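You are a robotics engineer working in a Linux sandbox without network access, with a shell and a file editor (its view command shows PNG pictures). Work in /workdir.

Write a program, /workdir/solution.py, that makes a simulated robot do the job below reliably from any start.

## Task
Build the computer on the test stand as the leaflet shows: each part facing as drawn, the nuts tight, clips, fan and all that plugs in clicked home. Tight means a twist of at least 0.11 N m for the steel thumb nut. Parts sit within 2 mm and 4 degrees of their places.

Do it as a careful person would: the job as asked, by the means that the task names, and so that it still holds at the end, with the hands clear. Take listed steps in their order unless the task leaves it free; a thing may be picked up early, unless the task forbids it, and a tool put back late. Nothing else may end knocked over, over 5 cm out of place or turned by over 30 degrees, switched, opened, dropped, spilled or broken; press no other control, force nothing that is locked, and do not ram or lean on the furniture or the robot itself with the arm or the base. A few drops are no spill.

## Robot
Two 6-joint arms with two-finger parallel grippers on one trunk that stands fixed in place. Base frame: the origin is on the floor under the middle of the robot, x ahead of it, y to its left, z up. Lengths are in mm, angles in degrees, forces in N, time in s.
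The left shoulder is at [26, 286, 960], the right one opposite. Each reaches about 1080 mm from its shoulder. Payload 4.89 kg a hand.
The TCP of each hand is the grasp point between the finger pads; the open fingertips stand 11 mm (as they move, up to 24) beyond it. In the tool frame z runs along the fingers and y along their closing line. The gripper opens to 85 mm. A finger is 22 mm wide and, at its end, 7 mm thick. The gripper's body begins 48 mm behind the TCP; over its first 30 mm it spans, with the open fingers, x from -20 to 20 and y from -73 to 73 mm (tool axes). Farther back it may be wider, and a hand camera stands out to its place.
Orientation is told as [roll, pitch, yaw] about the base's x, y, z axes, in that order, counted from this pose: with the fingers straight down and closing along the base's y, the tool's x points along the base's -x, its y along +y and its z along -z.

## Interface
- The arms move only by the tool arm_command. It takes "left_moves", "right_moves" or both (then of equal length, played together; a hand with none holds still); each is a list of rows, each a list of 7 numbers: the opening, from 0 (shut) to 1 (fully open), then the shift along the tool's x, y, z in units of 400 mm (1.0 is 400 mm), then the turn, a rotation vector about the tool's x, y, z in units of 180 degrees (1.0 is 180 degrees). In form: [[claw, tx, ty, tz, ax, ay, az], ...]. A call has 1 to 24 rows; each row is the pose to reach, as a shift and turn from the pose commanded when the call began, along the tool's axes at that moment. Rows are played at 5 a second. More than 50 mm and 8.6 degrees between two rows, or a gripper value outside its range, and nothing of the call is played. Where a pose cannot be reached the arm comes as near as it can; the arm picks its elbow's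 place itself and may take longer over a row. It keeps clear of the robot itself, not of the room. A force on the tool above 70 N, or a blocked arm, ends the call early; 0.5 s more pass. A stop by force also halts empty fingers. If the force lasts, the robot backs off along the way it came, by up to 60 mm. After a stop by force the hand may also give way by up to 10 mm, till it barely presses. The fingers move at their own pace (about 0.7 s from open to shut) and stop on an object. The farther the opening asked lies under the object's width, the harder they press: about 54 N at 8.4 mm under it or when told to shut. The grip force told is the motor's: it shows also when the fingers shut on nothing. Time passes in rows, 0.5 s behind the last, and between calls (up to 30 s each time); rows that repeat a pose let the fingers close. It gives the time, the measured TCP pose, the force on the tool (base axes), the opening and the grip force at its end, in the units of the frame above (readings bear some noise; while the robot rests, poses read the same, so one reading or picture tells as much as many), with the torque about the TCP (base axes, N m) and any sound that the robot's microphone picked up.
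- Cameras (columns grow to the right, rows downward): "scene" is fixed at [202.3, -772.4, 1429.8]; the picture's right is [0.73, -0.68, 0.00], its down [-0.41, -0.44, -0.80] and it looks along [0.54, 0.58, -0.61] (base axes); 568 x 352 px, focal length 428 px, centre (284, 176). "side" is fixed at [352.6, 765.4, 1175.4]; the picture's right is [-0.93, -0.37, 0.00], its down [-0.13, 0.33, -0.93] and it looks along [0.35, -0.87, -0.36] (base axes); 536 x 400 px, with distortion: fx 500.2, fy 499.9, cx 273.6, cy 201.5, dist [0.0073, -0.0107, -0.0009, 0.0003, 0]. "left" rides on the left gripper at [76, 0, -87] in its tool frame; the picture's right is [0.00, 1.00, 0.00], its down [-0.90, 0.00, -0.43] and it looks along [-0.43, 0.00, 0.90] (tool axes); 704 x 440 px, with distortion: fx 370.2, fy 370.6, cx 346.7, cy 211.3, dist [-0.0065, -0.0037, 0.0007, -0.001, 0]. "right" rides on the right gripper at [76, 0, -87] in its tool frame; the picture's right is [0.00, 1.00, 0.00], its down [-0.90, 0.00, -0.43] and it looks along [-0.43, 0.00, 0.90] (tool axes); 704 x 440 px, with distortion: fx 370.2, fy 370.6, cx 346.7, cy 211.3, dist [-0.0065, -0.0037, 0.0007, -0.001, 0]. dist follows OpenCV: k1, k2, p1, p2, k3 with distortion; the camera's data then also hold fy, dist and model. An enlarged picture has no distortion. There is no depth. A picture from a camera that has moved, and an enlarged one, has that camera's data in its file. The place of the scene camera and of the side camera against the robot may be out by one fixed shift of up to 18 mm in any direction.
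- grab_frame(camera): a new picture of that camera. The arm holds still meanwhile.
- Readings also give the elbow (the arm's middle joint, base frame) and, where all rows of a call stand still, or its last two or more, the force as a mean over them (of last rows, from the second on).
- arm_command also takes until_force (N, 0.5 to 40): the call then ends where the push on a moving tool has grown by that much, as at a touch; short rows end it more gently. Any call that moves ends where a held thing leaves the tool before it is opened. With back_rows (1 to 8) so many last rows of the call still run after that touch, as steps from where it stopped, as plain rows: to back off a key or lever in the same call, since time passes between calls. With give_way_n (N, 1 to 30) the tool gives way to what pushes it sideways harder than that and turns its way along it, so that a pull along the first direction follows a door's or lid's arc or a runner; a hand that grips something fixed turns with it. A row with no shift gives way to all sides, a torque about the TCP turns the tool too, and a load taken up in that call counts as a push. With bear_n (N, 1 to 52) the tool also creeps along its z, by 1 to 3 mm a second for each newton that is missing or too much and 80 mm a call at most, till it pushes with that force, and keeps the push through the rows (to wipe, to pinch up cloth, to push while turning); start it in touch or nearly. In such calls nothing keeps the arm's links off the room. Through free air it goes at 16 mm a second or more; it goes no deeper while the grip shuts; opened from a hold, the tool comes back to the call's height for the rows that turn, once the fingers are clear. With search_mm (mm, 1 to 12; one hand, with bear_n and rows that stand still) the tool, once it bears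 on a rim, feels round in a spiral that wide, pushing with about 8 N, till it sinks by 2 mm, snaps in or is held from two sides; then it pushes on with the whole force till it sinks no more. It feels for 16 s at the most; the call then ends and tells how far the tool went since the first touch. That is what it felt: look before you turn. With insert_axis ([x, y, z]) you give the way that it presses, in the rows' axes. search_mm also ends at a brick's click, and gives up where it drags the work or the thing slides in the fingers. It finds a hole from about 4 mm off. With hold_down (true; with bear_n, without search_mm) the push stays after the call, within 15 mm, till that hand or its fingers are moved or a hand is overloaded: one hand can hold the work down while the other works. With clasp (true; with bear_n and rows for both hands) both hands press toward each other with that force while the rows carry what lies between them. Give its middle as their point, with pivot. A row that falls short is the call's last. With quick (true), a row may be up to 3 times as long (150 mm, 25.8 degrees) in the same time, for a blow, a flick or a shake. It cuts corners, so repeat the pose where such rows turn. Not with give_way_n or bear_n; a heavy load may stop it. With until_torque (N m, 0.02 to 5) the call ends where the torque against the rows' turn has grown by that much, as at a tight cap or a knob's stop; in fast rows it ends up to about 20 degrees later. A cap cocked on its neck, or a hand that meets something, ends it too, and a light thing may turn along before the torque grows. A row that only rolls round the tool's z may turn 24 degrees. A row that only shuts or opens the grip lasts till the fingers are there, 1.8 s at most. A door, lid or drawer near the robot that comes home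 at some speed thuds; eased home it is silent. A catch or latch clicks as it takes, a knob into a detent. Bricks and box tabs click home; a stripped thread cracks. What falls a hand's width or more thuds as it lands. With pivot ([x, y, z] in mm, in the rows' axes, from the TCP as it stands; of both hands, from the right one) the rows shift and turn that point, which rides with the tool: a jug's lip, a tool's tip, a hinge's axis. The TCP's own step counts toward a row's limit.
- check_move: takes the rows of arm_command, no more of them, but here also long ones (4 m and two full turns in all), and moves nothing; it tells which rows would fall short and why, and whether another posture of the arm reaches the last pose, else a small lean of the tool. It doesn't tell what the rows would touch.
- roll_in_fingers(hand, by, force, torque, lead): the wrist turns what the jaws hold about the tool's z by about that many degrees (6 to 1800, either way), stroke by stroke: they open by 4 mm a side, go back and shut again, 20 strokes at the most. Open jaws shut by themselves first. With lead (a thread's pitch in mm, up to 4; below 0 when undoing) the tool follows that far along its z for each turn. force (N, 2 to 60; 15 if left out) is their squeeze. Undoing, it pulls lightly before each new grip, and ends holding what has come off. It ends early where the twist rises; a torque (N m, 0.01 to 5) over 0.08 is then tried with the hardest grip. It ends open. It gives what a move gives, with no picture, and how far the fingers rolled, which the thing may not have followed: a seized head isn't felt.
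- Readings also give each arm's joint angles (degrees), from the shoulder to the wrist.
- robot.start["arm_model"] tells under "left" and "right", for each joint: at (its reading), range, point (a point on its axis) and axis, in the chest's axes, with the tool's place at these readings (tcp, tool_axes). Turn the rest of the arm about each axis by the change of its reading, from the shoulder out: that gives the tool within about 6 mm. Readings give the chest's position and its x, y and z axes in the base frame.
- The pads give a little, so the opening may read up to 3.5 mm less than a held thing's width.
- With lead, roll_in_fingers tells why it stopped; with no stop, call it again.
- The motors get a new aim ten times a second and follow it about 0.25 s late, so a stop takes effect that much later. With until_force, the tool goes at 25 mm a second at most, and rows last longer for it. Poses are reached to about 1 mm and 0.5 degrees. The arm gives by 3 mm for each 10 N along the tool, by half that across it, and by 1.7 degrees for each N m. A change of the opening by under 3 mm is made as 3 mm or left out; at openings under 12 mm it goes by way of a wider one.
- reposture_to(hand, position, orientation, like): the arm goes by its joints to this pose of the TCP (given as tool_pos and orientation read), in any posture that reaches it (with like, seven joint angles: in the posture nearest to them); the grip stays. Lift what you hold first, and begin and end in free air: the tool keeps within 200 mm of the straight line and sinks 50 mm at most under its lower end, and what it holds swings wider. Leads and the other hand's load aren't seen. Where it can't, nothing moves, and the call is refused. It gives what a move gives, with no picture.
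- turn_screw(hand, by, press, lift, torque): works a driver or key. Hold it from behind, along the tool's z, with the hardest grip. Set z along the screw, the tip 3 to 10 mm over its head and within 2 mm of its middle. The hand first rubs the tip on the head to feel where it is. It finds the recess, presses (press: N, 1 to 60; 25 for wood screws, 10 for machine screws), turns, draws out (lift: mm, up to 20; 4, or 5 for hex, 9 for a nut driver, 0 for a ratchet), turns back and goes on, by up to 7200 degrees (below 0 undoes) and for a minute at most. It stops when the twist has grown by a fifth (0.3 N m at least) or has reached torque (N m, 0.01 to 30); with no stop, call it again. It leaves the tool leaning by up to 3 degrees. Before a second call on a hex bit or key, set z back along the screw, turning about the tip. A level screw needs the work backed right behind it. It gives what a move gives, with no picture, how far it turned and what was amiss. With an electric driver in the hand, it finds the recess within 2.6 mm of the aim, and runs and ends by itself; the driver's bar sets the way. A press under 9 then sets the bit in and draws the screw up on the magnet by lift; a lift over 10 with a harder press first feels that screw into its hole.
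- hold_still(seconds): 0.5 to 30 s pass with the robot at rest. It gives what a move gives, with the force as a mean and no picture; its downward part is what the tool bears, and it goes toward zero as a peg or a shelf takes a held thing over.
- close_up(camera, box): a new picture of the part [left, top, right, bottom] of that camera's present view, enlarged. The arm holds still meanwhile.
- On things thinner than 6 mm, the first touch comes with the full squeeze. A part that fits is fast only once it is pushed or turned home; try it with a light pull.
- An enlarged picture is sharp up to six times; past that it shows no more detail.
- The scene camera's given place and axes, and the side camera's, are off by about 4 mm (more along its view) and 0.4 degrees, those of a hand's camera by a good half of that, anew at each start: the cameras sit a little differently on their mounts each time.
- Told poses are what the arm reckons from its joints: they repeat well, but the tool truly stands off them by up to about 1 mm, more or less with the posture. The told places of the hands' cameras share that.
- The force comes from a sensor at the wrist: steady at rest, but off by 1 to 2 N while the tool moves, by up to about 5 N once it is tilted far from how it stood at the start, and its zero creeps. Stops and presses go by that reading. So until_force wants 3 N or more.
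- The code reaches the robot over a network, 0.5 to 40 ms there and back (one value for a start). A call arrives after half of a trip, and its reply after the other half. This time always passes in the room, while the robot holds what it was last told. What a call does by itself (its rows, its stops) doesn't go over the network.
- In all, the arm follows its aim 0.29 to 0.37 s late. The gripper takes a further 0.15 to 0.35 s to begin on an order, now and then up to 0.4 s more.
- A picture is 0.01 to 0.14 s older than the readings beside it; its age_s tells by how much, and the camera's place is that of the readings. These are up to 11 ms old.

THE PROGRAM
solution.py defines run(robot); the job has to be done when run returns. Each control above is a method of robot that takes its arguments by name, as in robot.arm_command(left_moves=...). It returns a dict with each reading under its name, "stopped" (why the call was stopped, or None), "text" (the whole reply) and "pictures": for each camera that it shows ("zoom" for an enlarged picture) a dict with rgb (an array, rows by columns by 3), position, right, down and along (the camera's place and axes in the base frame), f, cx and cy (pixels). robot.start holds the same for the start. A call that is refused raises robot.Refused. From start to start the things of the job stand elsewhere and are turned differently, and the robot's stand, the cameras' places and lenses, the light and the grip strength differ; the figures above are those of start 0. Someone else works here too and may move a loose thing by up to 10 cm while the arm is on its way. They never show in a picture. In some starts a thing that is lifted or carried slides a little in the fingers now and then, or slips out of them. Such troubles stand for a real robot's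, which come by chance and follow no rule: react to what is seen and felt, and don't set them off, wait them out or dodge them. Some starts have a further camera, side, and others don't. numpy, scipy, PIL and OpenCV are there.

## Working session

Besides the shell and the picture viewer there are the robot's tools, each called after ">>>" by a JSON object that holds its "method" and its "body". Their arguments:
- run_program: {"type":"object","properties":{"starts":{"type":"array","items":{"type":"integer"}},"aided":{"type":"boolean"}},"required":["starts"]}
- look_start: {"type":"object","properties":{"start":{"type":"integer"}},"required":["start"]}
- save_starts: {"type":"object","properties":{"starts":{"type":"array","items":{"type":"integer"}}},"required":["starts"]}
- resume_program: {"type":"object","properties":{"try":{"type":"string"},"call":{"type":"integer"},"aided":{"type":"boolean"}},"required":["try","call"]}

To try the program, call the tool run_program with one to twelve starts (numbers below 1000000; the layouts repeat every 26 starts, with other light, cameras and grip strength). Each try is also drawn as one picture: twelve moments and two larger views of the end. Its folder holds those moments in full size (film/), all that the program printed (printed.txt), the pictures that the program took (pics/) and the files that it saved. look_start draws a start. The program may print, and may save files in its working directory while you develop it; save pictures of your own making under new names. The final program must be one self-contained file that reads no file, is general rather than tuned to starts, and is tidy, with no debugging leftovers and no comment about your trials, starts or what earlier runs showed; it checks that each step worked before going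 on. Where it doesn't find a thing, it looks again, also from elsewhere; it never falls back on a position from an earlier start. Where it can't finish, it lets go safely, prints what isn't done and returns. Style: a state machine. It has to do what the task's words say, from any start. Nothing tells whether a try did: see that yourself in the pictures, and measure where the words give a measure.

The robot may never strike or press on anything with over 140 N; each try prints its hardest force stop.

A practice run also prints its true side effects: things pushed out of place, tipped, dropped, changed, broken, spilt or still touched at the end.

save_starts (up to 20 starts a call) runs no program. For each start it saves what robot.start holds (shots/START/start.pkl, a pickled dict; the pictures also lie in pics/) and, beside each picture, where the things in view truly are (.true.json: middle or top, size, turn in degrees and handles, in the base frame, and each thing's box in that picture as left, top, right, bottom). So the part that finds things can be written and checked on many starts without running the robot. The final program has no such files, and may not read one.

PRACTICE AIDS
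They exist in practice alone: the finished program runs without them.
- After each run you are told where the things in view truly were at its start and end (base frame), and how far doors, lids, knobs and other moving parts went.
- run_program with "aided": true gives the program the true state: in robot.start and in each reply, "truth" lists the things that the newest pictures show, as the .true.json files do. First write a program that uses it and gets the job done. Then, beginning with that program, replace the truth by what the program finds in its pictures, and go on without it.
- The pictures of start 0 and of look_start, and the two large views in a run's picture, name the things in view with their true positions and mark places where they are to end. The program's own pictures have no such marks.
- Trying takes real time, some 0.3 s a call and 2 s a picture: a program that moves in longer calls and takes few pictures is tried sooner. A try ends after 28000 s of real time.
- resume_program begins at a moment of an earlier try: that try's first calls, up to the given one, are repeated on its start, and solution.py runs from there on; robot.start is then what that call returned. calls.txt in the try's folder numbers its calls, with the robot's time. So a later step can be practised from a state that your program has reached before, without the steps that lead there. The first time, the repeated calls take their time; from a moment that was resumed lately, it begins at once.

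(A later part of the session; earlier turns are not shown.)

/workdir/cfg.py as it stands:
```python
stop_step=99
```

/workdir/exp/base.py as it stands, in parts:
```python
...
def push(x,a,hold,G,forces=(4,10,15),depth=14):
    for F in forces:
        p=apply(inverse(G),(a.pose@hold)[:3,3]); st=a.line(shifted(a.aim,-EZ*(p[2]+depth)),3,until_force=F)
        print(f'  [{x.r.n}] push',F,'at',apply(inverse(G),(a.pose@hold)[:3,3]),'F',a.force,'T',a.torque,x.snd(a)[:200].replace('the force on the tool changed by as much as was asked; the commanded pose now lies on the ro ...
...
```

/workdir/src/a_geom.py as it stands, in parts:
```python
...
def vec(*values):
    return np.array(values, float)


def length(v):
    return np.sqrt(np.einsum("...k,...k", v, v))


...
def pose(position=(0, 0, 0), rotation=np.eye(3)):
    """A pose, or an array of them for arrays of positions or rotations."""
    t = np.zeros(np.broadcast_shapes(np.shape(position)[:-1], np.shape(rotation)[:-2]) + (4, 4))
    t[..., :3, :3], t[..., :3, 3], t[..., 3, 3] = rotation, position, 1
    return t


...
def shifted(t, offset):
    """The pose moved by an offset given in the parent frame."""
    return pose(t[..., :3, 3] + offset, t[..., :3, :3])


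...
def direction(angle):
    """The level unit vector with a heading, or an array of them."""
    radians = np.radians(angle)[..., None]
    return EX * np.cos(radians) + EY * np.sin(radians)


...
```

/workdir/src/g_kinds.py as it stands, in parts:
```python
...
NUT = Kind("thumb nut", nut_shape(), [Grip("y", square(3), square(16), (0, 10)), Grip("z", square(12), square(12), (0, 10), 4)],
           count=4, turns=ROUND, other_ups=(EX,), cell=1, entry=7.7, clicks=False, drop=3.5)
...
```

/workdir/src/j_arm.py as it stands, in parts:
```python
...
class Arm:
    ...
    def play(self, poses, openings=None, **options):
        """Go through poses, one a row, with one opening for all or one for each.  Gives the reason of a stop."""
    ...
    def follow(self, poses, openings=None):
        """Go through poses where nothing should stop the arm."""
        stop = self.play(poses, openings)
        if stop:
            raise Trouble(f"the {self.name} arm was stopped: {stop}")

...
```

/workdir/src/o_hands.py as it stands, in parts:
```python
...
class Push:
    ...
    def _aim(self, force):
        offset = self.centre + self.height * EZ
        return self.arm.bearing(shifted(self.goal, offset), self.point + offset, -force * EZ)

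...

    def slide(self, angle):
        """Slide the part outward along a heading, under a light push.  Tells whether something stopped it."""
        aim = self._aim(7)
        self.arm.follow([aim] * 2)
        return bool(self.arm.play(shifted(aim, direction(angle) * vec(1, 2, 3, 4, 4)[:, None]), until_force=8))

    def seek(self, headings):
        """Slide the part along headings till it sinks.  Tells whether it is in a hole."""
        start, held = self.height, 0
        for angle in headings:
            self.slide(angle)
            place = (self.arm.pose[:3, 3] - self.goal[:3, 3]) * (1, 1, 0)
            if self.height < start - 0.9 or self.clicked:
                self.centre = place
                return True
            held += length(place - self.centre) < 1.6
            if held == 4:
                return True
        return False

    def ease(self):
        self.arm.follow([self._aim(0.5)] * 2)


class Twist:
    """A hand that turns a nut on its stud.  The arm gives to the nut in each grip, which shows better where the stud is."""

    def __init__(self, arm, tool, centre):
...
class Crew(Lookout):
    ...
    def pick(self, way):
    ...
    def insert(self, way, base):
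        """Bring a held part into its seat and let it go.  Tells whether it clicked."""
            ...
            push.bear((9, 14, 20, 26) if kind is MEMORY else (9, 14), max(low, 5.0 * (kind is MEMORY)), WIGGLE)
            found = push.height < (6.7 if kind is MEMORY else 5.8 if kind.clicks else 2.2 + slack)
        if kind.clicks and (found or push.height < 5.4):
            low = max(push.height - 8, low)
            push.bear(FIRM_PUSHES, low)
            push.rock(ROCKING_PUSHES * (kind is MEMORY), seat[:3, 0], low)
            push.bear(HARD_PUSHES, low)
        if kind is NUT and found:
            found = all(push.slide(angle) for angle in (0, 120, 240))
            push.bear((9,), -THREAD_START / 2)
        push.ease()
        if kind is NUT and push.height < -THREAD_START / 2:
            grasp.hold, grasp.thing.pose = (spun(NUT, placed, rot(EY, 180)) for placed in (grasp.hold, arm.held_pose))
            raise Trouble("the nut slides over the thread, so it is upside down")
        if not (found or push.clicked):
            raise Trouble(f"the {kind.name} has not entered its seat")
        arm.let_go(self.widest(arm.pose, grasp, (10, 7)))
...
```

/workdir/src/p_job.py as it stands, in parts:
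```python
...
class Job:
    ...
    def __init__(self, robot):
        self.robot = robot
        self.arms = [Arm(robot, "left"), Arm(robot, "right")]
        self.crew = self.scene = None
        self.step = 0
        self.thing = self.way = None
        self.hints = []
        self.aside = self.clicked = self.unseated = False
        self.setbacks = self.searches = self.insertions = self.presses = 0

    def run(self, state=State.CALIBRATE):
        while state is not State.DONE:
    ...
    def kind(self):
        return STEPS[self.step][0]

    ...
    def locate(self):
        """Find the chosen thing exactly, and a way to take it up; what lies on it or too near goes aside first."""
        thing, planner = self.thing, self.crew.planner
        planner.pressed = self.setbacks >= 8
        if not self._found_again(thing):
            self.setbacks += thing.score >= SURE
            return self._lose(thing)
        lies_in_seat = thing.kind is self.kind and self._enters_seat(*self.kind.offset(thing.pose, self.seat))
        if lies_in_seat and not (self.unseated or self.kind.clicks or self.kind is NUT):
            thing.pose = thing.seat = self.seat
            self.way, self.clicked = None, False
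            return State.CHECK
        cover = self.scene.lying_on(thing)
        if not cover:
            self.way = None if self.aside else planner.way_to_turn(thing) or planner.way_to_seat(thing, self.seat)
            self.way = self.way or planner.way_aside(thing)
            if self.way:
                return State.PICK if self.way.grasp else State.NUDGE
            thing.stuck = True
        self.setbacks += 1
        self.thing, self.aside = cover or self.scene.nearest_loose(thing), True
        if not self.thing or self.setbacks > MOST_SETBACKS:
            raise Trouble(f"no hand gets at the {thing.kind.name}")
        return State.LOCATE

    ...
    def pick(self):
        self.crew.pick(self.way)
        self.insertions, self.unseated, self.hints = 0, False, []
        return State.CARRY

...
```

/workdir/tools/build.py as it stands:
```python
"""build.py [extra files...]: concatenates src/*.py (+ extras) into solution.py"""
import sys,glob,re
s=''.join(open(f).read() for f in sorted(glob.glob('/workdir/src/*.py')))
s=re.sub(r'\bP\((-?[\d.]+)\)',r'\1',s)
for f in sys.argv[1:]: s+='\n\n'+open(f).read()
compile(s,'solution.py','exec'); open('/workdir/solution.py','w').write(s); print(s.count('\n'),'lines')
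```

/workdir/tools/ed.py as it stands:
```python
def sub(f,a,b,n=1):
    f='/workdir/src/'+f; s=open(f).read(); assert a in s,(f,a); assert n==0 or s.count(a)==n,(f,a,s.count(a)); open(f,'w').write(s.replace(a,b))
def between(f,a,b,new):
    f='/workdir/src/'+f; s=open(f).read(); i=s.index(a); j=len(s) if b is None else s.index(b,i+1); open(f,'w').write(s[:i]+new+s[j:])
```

```bash
cd /workdir; tools/lg 056_start101 930 1000 140 | grep -v -E "register|settle|pregrasp|relocate"; python - <<'E'
import sys
sys.path.insert(0,'tools')
from ed import *
between('o_hands.py','    def slide(self, angle):','    def ease(self):','''    def slide(self, angle):
        """Slide the part outward along a heading, under a light push.  Gives how far off the goal it gets."""
        aim = self._aim(7)
        self.arm.follow([aim] * 2)
        self.arm.play(shifted(aim, direction(angle) * vec(1, 2, 3, 4, 4)[:, None]), until_force=8)
        return (self.arm.pose[:3, 3] - self.goal[:3, 3]) * (1, 1, 0)

    def seek(self, headings):
        """Slide the part along headings till it sinks.  Tells whether it is in a hole."""
        start, held = self.height, 0
        for angle in headings:
            place = self.slide(angle)
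            if self.height < start - 0.9 or self.clicked:
                self.centre = place
                return True
            held += length(place - self.centre) < 1.6
            if held == 4:
                return True
        return False

    def is_caught(self):
        """Whether the part is held from all sides."""
        places = np.array([self.slide(angle) for angle in (0, 120, 240)])
        self.centre = places.mean(0)
        return length(places - self.centre).max() < 1.4

''')
sub('o_hands.py','found = all(push.slide(angle) for angle in (0, 120, 240))','found = push.is_caught()')
sub('p_job.py','if lies_in_seat and not (self.unseated or self.kind.clicks or self.kind is NUT):','if lies_in_seat and not (self.unseated or self.kind.clicks):')
sub('p_job.py','''        self.crew.pick(self.way)
        self.insertions, self.unseated, self.hints = 0, False, []
''','''        self.unseated = False
        self.crew.pick(self.way)
        self.insertions, self.hints = 0, []
''')
E
sed -n 45,85p src/o_hands.py; grep -n "^NUT\|^MEMORY" -A3 src/g_kinds.py
```

```text
[933]      at [ 0.2 -0.6 -1.4] [ 0.  -0.2 -0.3] F [ 1.4 -0.4 53.9] 
[934]      at [ 0.1 -0.6 -1.5] [ 0.  -0.4 -0.3] F [ 0.  -0.7 57.3] 
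[935]      at [ 0.2 -0.5 -1.6] [-0.2 -0.4 -0.3] F [-1.8 -0.9 60.4] 
[938] CHECK memory module step 12 t=2200 cpu=44 
[939]   seat error [0.5 6.3 1.9]
[943]   seat error [0.3 3.3 1.5]
[943] PRESS memory module step 12 t=2207 cpu=44 
[943]   way_to_press r3/t0 shift None 0.0s
[947]   feel {'until_force': 4.0} True [-0.2  0.3  9.8] F [0.3 0.3 1.3]
[948]      at [-0.3  0.2  4.7] [0.1 0.1 0.1] F [ 0.6  1.3 15.6] 
[949]      at [-0.3  0.   4.5] [-0.  -0.1  0.1] F [ 0.6  0.  27.5] 
[950]      at [-0.3  0.   4.4] [-0.4  0.1  0.1] F [ 0.9 -0.5 38.1] 
[951]      at [-0.1 -0.9  4.2] [-0.2  0.2  0.1] F [ 1.1 -2.1 47. ] 
[952]      at [-0.1 -1.2  4.1] [-0.2  0.2  0.1] F [-1.  -2.7 54.2] 
[953] STOP stopped in row 3 (right hand): the force on the tool passed its limit at 99 N (the readings are from after the stop); the command
[953] TXT heard: snap
[953]      at [-0.7 -2.1  0.5] [-0.3  0.1  0.1] F [-2.6  0.8  5.5] STOPPED
[955] CHECK memory module step 12 t=2224 cpu=44 
[959]   seat error [ 0.4 -0.4  5.3]
[959] >> check: the memory module is not in its seat
[959] CHOOSE memory module step 12 t=2231 cpu=45 
[959] LOCATE memory module step 12 t=2231 cpu=45 
[963]   way_to_seat r11/t5/w6 in part [-0.   0.  50.7][180.  -0. -90.] 0.0s
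[963] PICK memory module step 12 t=2239 cpu=45 
[968]   feel {'until_force': 6} False [ 0.   0.2 -0.5] F [-0.4  0.1  1.1]
[969]   grips True 6.5 6.4
[970] TXT heard: pop
[970]   grips True 6.5 6.4
[970] INSERT memory module step 12 t=2252 cpu=45 r4/t0/w6 in part [-0.   0.  50.7][180.  -0. -90.]
[977]   held 2 1.28 change in tool [-0.8 -0.7  0.4] [ 1.4 -1.7 -0.1]
[980]   feel {'until_force': 4.0} True [ 0.  -0.2 15.8] F [-0.2  0.3 -0.2]
[981]      at [ 0.3 -0.2 11.3] [-0.1  0.6  0.2] F [-1.5 -0.1  7. ] 
[982]      at [-0.1 -0.2 10.5] [-0.1  0.2  0.2] F [-3.5 -0.1 13. ] 
[984]      seek [ 0.2 -0.9 10.4] [0.5 0.2 0.2] F [-0.7  5.1  7.3] 
[986]      seek [ 0.2  1.1 10.5] [-0.8  0.4  0.1] F [-5.4 -5.8  6.8] 
[988]      seek [ 0.2  0.6 10.7] [-0.1  0.4  0.1] F [-1.6  0.6  0.3] STOPPED
[990]      seek [ 0.1  0.4 10.7] [-0.1  0.3  0.1] F [0.8 0.6 0.8] STOPPED
[990]   seek True
[991]      at [ 0.   0.1 10.7] [0.2 0.2 0.1] F [3.  1.7 8.9] 
[992]      at [-0.1 -0.6  5.8] [ 0.1 -0.   0.2] F [1.8 1.3 7.3] 
[993]      at [-0.2 -0.5  5.3] [ 0.  -0.1  0.2] F [-2.8 -0.9 15.3] 
[994]      at [-0.5 -0.7  4.9] [ 0.2 -0.2  0.2] F [-1.8  0.6 20.8] 
[995]      at [-0.5 -0.6  4.8] [ 0.1 -0.2  0.2] F [ 0.8  0.3 22.4] 
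[996]      at [-0.6 -0.2  1.2] [-0.1 -0.2  0.1] F [ 0.1  0.8 23.8] 
[997] TXT heard: snap
[997]      at [-0.2 -0.3 -0.6] [-0.1 -0.   0.1] F [-0.4  0.  25.3] 
[1000] CHECK memory module step 12 t=2310 cpu=46 
                before, aim = self.height, self._aim(force)
                self._hold([aim, *shifted(aim, ring[:8 * bool(wiggle)]), aim, aim])

    def rock(self, forces, axis, low):
        """Push with growing forces while tipping the part to and fro about an axis, till a click or till it is low enough."""
        for force, angle in itertools.product(forces, (3, -3, 0)):
            if self.height > low and not self.clicked:
                self._hold([turned(self._aim(force), axis, angle, self.point + 5 * EZ)] * 3)

    def slide(self, angle):
        """Slide the part outward along a heading, under a light push.  Gives how far off the goal it gets."""
        aim = self._aim(7)
        self.arm.follow([aim] * 2)
        self.arm.play(shifted(aim, direction(angle) * vec(1, 2, 3, 4, 4)[:, None]), until_force=8)
        return (self.arm.pose[:3, 3] - self.goal[:3, 3]) * (1, 1, 0)

    def seek(self, headings):
        """Slide the part along headings till it sinks.  Tells whether it is in a hole."""
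        start, held = self.height, 0
        for angle in headings:
            place = self.slide(angle)
            if self.height < start - 0.9 or self.clicked:
                self.centre = place
                return True
            held += length(place - self.centre) < 1.6
            if held == 4:
                return True
        return False

    def is_caught(self):
        """Whether the part is held from all sides."""
        places = np.array([self.slide(angle) for angle in (0, 120, 240)])
        self.centre = places.mean(0)
        return length(places - self.centre).max() < 1.4

    def ease(self):
        self.arm.follow([self._aim(0.5)] * 2)


class Twist:
    """A hand that turns a nut on its stud.  The arm gives to the nut in each grip, which shows better where the stud is."""
190:NUT = Kind("thumb nut", nut_shape(), [Grip("y", square(3), square(16), (0, 10)), Grip("z", square(12), square(12), (0, 10), 4)],
191-           count=4, turns=ROUND, other_ups=(EX,), cell=1, entry=7.7, clicks=False, drop=3.5)
192-PROCESSOR = Kind("processor", processor_shape(), [Grip("x", square(37.5), square(33), (0, 2.4)),
193-                                                  Grip("y", square(33), square(37.5), (0, 2.4)),
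--
206:MEMORY = Kind("memory module", memory_shape(), [Grip("x", square(6.35), square(133), (5.9, 31)),
207-                                                Grip("z", square(2), square(133), (0, 31), 3)],
208-              count=2, other_ups=(EX, -EX), faint=1.5, entry=15.5)
209-POWER = Kind("power module", power_shape(), [Grip("y", (-4, 2), square(52.2), (6.1, 38)),
```

```bash
cd /workdir; export OMP_NUM_THREADS=1; ls runs/056_start104/ck | grep 032; printf "stop_step=5\nresume='056_start104/ck/0324_choose.pkl'\n" > cfg.py; grep -n "resume" exp/wrap.py | cut -c1-220; python tools/build.py exp/wrap.py
```

```text
0324_choose.pkl
126:        if cfg.get('resume') and robot.start['t']>0:
127:            job,name,D.n=loader('/workdir/runs/'+cfg['resume'],robot); D.job=job
3505 lines
```

>>> {"method": "resume_program", "body": {"try": "056_start104", "call": 324}}

```text
start 104: the program ran to its end; ended at 1667 s after 383 calls; force stops 0; side effects: none; picture: runs/057_start104/film.png
truly, at the start (base frame, mm): mainboard middle [836.0, 263.0, 766.0], turned 94.0 degrees; processor middle [699.0, 20.0, 756.0], turned 1.0 degrees; finned cooler middle [685.0, -168.0, 758.0], turned 89.0 degrees; steel thumb nut middle [649.0, 299.0, 745.0], turned 78.0 degrees; steel thumb nut middle [627.0, -105.0, 745.0], turned 45.0 degrees; steel thumb nut middle [637.0, 115.0, 745.0], turned 32.0 degrees; steel thumb nut middle [632.0, -62.0, 745.0], turned 166.0 degrees; storage stick middle [693.0, -298.0, 745.0], turned -86.0 degrees; cooler clip middle [807.0, -142.0, 752.0], turned 101.0 degrees; cooler clip middle [638.0, 160.0, 746.0], turned 169.0 degrees; cooler fan middle [676.0, -454.0, 747.0], turned 30.0 degrees; desktop memory module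 middle [890.0, -453.0, 764.0], turned -90.0 degrees; desktop memory module middle [890.0, -491.0, 764.0], turned -90.0 degrees; power module middle [924.0, -538.0, 745.0], turned -109.0 degrees; network card middle [1029.0, -461.0, 744.0], turned -151.0 degrees; graphics card middle [719.0, -553.0, 748.0], turned -20.0 degrees
truly, at the end (base frame, mm): mainboard middle [865.0, -121.0, 773.0], turned -90.0 degrees; processor middle [699.0, 20.0, 756.0], turned 1.0 degrees; finned cooler middle [685.0, -168.0, 758.0], turned 89.0 degrees; steel thumb nut middle [948.0, -223.0, 765.0], turned -15.0 degrees; steel thumb nut middle [948.0, -17.0, 765.0], turned 179.0 degrees; steel thumb nut middle [782.0, -223.0, 765.0], turned 148.0 degrees; steel thumb nut middle [782.0, -17.0, 765.0], turned 67.0 degrees; storage stick middle [693.0, -298.0, 745.0], turned -86.0 degrees; cooler clip middle [719.0, 91.0, 759.0], turned -120.0 degrees; cooler clip middle [638.0, 160.0, 746.0], turned 169.0 degrees; cooler fan middle [676.0, -454.0, 747.0], turned 30.0 degrees; desktop memory module middle [890.0, -453.0, 764.0], turned -90.0 degrees; desktop memory module middle [890.0, -491.0, 764.0], turned -90.0 degrees; power module middle [924.0, -538.0, 745.0], turned -109.0 degrees; network card middle [1029.0, -461.0, 744.0], turned -151.0 degrees; graphics card middle [719.0, -553.0, 748.0], turned -20.0 degrees
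step 5 calls 707 t 1667 real 891 cpu 23 mem 408
```

```bash
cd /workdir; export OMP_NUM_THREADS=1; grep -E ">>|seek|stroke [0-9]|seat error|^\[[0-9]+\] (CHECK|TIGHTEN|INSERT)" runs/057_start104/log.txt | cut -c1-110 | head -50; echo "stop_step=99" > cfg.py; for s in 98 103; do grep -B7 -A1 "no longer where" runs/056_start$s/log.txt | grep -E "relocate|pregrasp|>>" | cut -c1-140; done
```

```text
[343] CHECK thumb nut step 2 t=745 cpu=11 
[349]   seat error [0.7 4.1 1.4]
[349] TIGHTEN thumb nut step 2 t=758 cpu=11 
[504]   stroke 74 {'until_torque': 0.12} True short 17 op 15.3
[506]   stroke 1 {'until_torque': 0.2} True short 17 op 14.8
[508]   stroke 1 {'until_torque': 0.2} True short 17 op 14.8
[510] CHECK thumb nut step 2 t=1186 cpu=12 
[511]   seat error [ 0.4 -0.4  0.7]
[511] >> thumb nut fitted
[523] INSERT thumb nut step 3 t=1215 cpu=13 r3/t0/w16 in part [-2.5 -0.  27.1][180.   0.   0.]
[537]      seek [ 0.1 -2.5  3.3] [ 0.3 -0.1  0.1] F [0.5 3.4 7.8] 
[539]      seek [0.6 2.7 3.2] [-0.2 -0.1 -0. ] F [ 0.  -3.   8.3] 
[541]      seek [3.2 0.4 3.5] [-0.   0.1  0.1] F [-2.6  0.4  8.3] 
[543]      seek [-1.3 -0.2 -0.1] [ 0.1 -0.3 -0. ] F [1.  0.2 0.4] STOPPED
[543]   seek True
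[545]      seek [-1.3 -0.2 -0.1] [ 0.1 -0.1 -0. ] F [0.  0.5 1.1] STOPPED
[547]      seek [-1.3  0.1 -0.2] [-0.3 -0.4 -0.3] F [0.5 0.  0.8] STOPPED
[549]      seek [-1.3 -0.2 -0.2] [ 0.4 -0.4 -0.2] F [0.7 1.  0.6] STOPPED
[553] TIGHTEN thumb nut step 3 t=1269 cpu=14 
[577]   stroke 9 {'until_torque': 0.12} True short 104 op 14.8
[579]   stroke 1 {'until_torque': 0.2} True short 46 op 14.8
[581]   stroke 1 {'until_torque': 0.2} True short 45 op 14.8
[583] CHECK thumb nut step 3 t=1369 cpu=14 
[584]   seat error [0.3 1.7 2.2]
[588]   seat error [0.5 0.1 1.6]
[588] >> thumb nut fitted
[602] >> pick: the fingers did not shut on the part as planned
[626] INSERT thumb nut step 4 t=1475 cpu=22 r3/t20/w16 in part [-3.4  0.  28.9][180.  20. 180.]
[637]      seek [0.4 0.3 0.4] [-0.1  0.3 -0.1] F [ 0.7 -0.4  1.9] STOPPED
[639]      seek [0.2 0.4 0.4] [-0.2 -0.2 -0.2] F [ 1.  -0.5  1.8] STOPPED
[641]      seek [0.1 0.2 0.3] [ 0.3 -0.4  0. ] F [1.8 0.3 1.4] STOPPED
[645] TIGHTEN thumb nut step 4 t=1510 cpu=22 
[700]   stroke 25 {'until_torque': 0.12} True short 73 op 14.8
[702]   stroke 1 {'until_torque': 0.2} True short 36 op 14.8
[704]   stroke 1 {'until_torque': 0.2} True short 59 op 16.0
[706] CHECK thumb nut step 4 t=1667 cpu=22 
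[707]   seat error [0.3 1.  1.8]
[707] >> thumb nut fitted
[85]   relocate power module True 0.52 [-61.7  63.2  15.3][177.9 -83.   22.7] moved [-0.1  0.5  1.6] err 
[90] >> pick: the power module is no longer where it was
[119]   relocate cooler clip True 0.92 [-119.6  -35.8   12. ][172.2 -77.1 151.8] moved [-0.4 -0.5 -2.3] err 
[124] >> pick: the cooler clip is no longer where it was
[779] >> thumb nut fitted
[785]   relocate processor True 0.79 [-150.6 -207.1   11.5][-0.4  0.6 83.6] moved [-0.6 -1.3 -2.7] err 
[789] >> pick: the processor is no longer where it was
[663] >> thumb nut fitted
[669]   relocate processor True 0.87 [-122.1 -153.7   12.4][-0.4  1.5 93.7] moved [-0.  -0.  -0.3] err 
[674] >> pick: the processor is no longer where it was
[731]   relocate processor True 0.65 [-203.8 -174.7   11.5][-0.3  0.2 90.3] moved [ 0.6 -1.9 -5.4] err 
[735] >> pick: the processor is no longer where it was
```

```bash
cd /workdir; tools/lg 056_start103 663 775 125 | grep -v -E "register|settle|CHOOSE|pregrasp|grips" | head -75
```

```text
[663]   seat error [0.3 0.7 1.3]
[663] >> thumb nut fitted
[663] LOCATE processor step 5 t=1580 cpu=44 
[669]   relocate processor True 0.87 [-122.1 -153.7   12.4][-0.4  1.5 93.7] moved [-0.  -0.  -0.3] err 
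[669]   way_to_seat r13/t10/w38 in part [ 0.  -1.3 23.1][180.  10. -90.] 0.5s
[669] PICK processor step 5 t=1596 cpu=45 
[674] >> pick: the processor is no longer where it was
[676] LOCATE processor step 5 t=1614 cpu=45 
[681]   relocate processor True 0.84 [-122.3 -153.7   12.6][-0.6  2.  93.7] moved [0.  0.2 0.1] err 
[681]   way_to_seat r14/t12/w38 in part [ 1.3  0.  23.1][180. -10. 180.] 0.1s
[681] PICK processor step 5 t=1630 cpu=45 
[688]   feel {'until_force': 6} False [ 0.6 -0.7 -0.6] F [1.1 0.  0.5]
[690] INSERT processor step 5 t=1652 cpu=45 r5/t10/w38 in part [ 1.3  0.  23.1][180. -10. 180.]
[697]   held 2 0.64 change in tool [ 1.6  0.2 -1.9] [-0.3 -2.3  0.1]
[700]   feel {'until_force': 4.0} True [-0.1 -0.1  7.8] F [1.5 0.6 1.3]
[701]      at [-0.  -1.1  3.3] [-0.1 -0.2  0.1] F [ 0.5 -0.1 11. ] 
[702]      at [-0.5 -0.9  3.3] [-0.1 -0.2  0.2] F [ 0.3  0.  15.6] 
[704]      seek [-0.3 -1.5  3.3] [ 0.4 -0.1  0.1] F [1.8 6.8 8.4] 
[706]      seek [-0.   2.6  3.6] [-0.2 -0.2  0.1] F [ 1.4 -3.   9.3] 
[708]      seek [ 3.  -0.2  3.6] [-0.  -0.1  0.1] F [-1.1 -0.3  9.1] 
[710]      seek [-3.1 -0.6  3.3] [-0.1 -0.4  0.2] F [ 2.8 -0.4  6.5] 
[712]      seek [-1.2 -0.7  3.5] [-0.1  0.   0.2] F [ 1.3 -0.6  1.6] STOPPED
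[714]      seek [-2.2  1.6  3.4] [-0.2 -0.4  0.1] F [ 1.9 -2.5  8.6] 
[716]      seek [-0.7  1.9  3.5] [-0.3 -0.1  0. ] F [1.9 0.5 3.3] STOPPED
[718]      seek [-1.9 -1.7  3.4] [ 0.1 -0.2  0. ] F [4.4 5.1 8.6] 
[718]   seek False
[719] >> insert: the processor has not entered its seat
[720]   way_over NONE 0.0s
[720] PUT_DOWN processor step 5 t=1702 cpu=46 r36/t14/w38 in part [ 3.4 -0.1 20.9][-179.7  -12.3 -179.9]
[722]   feel {'until_force': 4.0} True [ 0.2 -0.2  6.8] F [ 1.5 -0.1  1.1]
[725] LOCATE processor step 5 t=1714 cpu=46 
[731]   relocate processor True 0.65 [-203.8 -174.7   11.5][-0.3  0.2 90.3] moved [ 0.6 -1.9 -5.4] err 
[731]   way_to_seat r21/t0/w33 in part [ 0.  -5.  25.7][180.  -0. -90.] 0.1s
[731] PICK processor step 5 t=1730 cpu=47 
[735] >> pick: the processor is no longer where it was
[737] LOCATE processor step 5 t=1748 cpu=47 
[743]   relocate processor True 0.77 [-203.8 -174.9   11.5][-0.5  0.3 90.3] moved [-0.2 -0.   0. ] err 
[743]   way_to_seat r21/t1/w33 in part [-0.   0.  25.7][180.   0. 180.] 0.1s
[743] PICK processor step 5 t=1763 cpu=47 
[750]   feel {'until_force': 6} False [0.4 0.2 0.1] F [1.1 0.3 0.4]
[752] INSERT processor step 5 t=1786 cpu=47 r6/t0/w33 in part [-0.   0.  25.7][180.   0. 180.]
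[759]   held 2 0.69 change in tool [ 1.2  0.1 -1.4] [-0.5  2.2 -0.1]
[761]   feel {'until_force': 4.0} True [0.8 0.2 5.1] F [ 0.7 -0.7  0.8]
[762]      at [0.8 0.1 0.9] [ 0.5 -0.3  0. ] F [-0.7 -0.1  7.6] 
[763]      at [0.9 0.4 0.8] [ 0.6 -0.2  0. ] F [-4.1 -1.1 17.2] 
[766] CHECK processor step 5 t=1818 cpu=48 
[767]   seat error [0.4 0.4 0.6]
[767] >> processor fitted
[767] LOCATE storage stick step 6 t=1818 cpu=48 
[771]   relocate storage stick True 0.75 [ 301.  -168.7    0.9][-0.6  0.1  8.9] moved [-5.5 -0.3  3.1] err 
[771]   relocate power module True 0.57 [ 349.6 -187.1   12.1][-76.9 -75.8   6.4] moved [-2.2  1.2  1.2] err 
[771] LOCATE power module step 6 t=1826 cpu=49 
[775]   relocate power module True 0.59 [ 351.6 -186.4   15.3][-97.  -77.3  26.1] moved [ 0.7 -1.9  1.6] err 
[775]   way_aside r7/t13/w52 in part [16.8  0.  19.6][180.  90.   0.] 0.5s
[775] PICK power module step 6 t=1834 cpu=50 
```

```bash
cd /workdir; python tools/build.py; awk 'length>140' solution.py | wc -l; python -m pyflakes solution.py 2>&1 | head; grep -n -E "open\(|pickle|truth|import " solution.py; cp solution.py old/clean_ctx20a.py; diff old/clean_ctx19a.py solution.py | grep -c '^[<>]'
```

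```text
3369 lines
0
python3.13: No module named pyflakes
1:import enum
2:import functools
3:import itertools
4:import math
5:import re
7:import cv2
8:import numpy as np
9:from scipy import ndimage
10:from scipy.spatial import ConvexHull
11:from scipy.spatial.transform import Rotation
51
```

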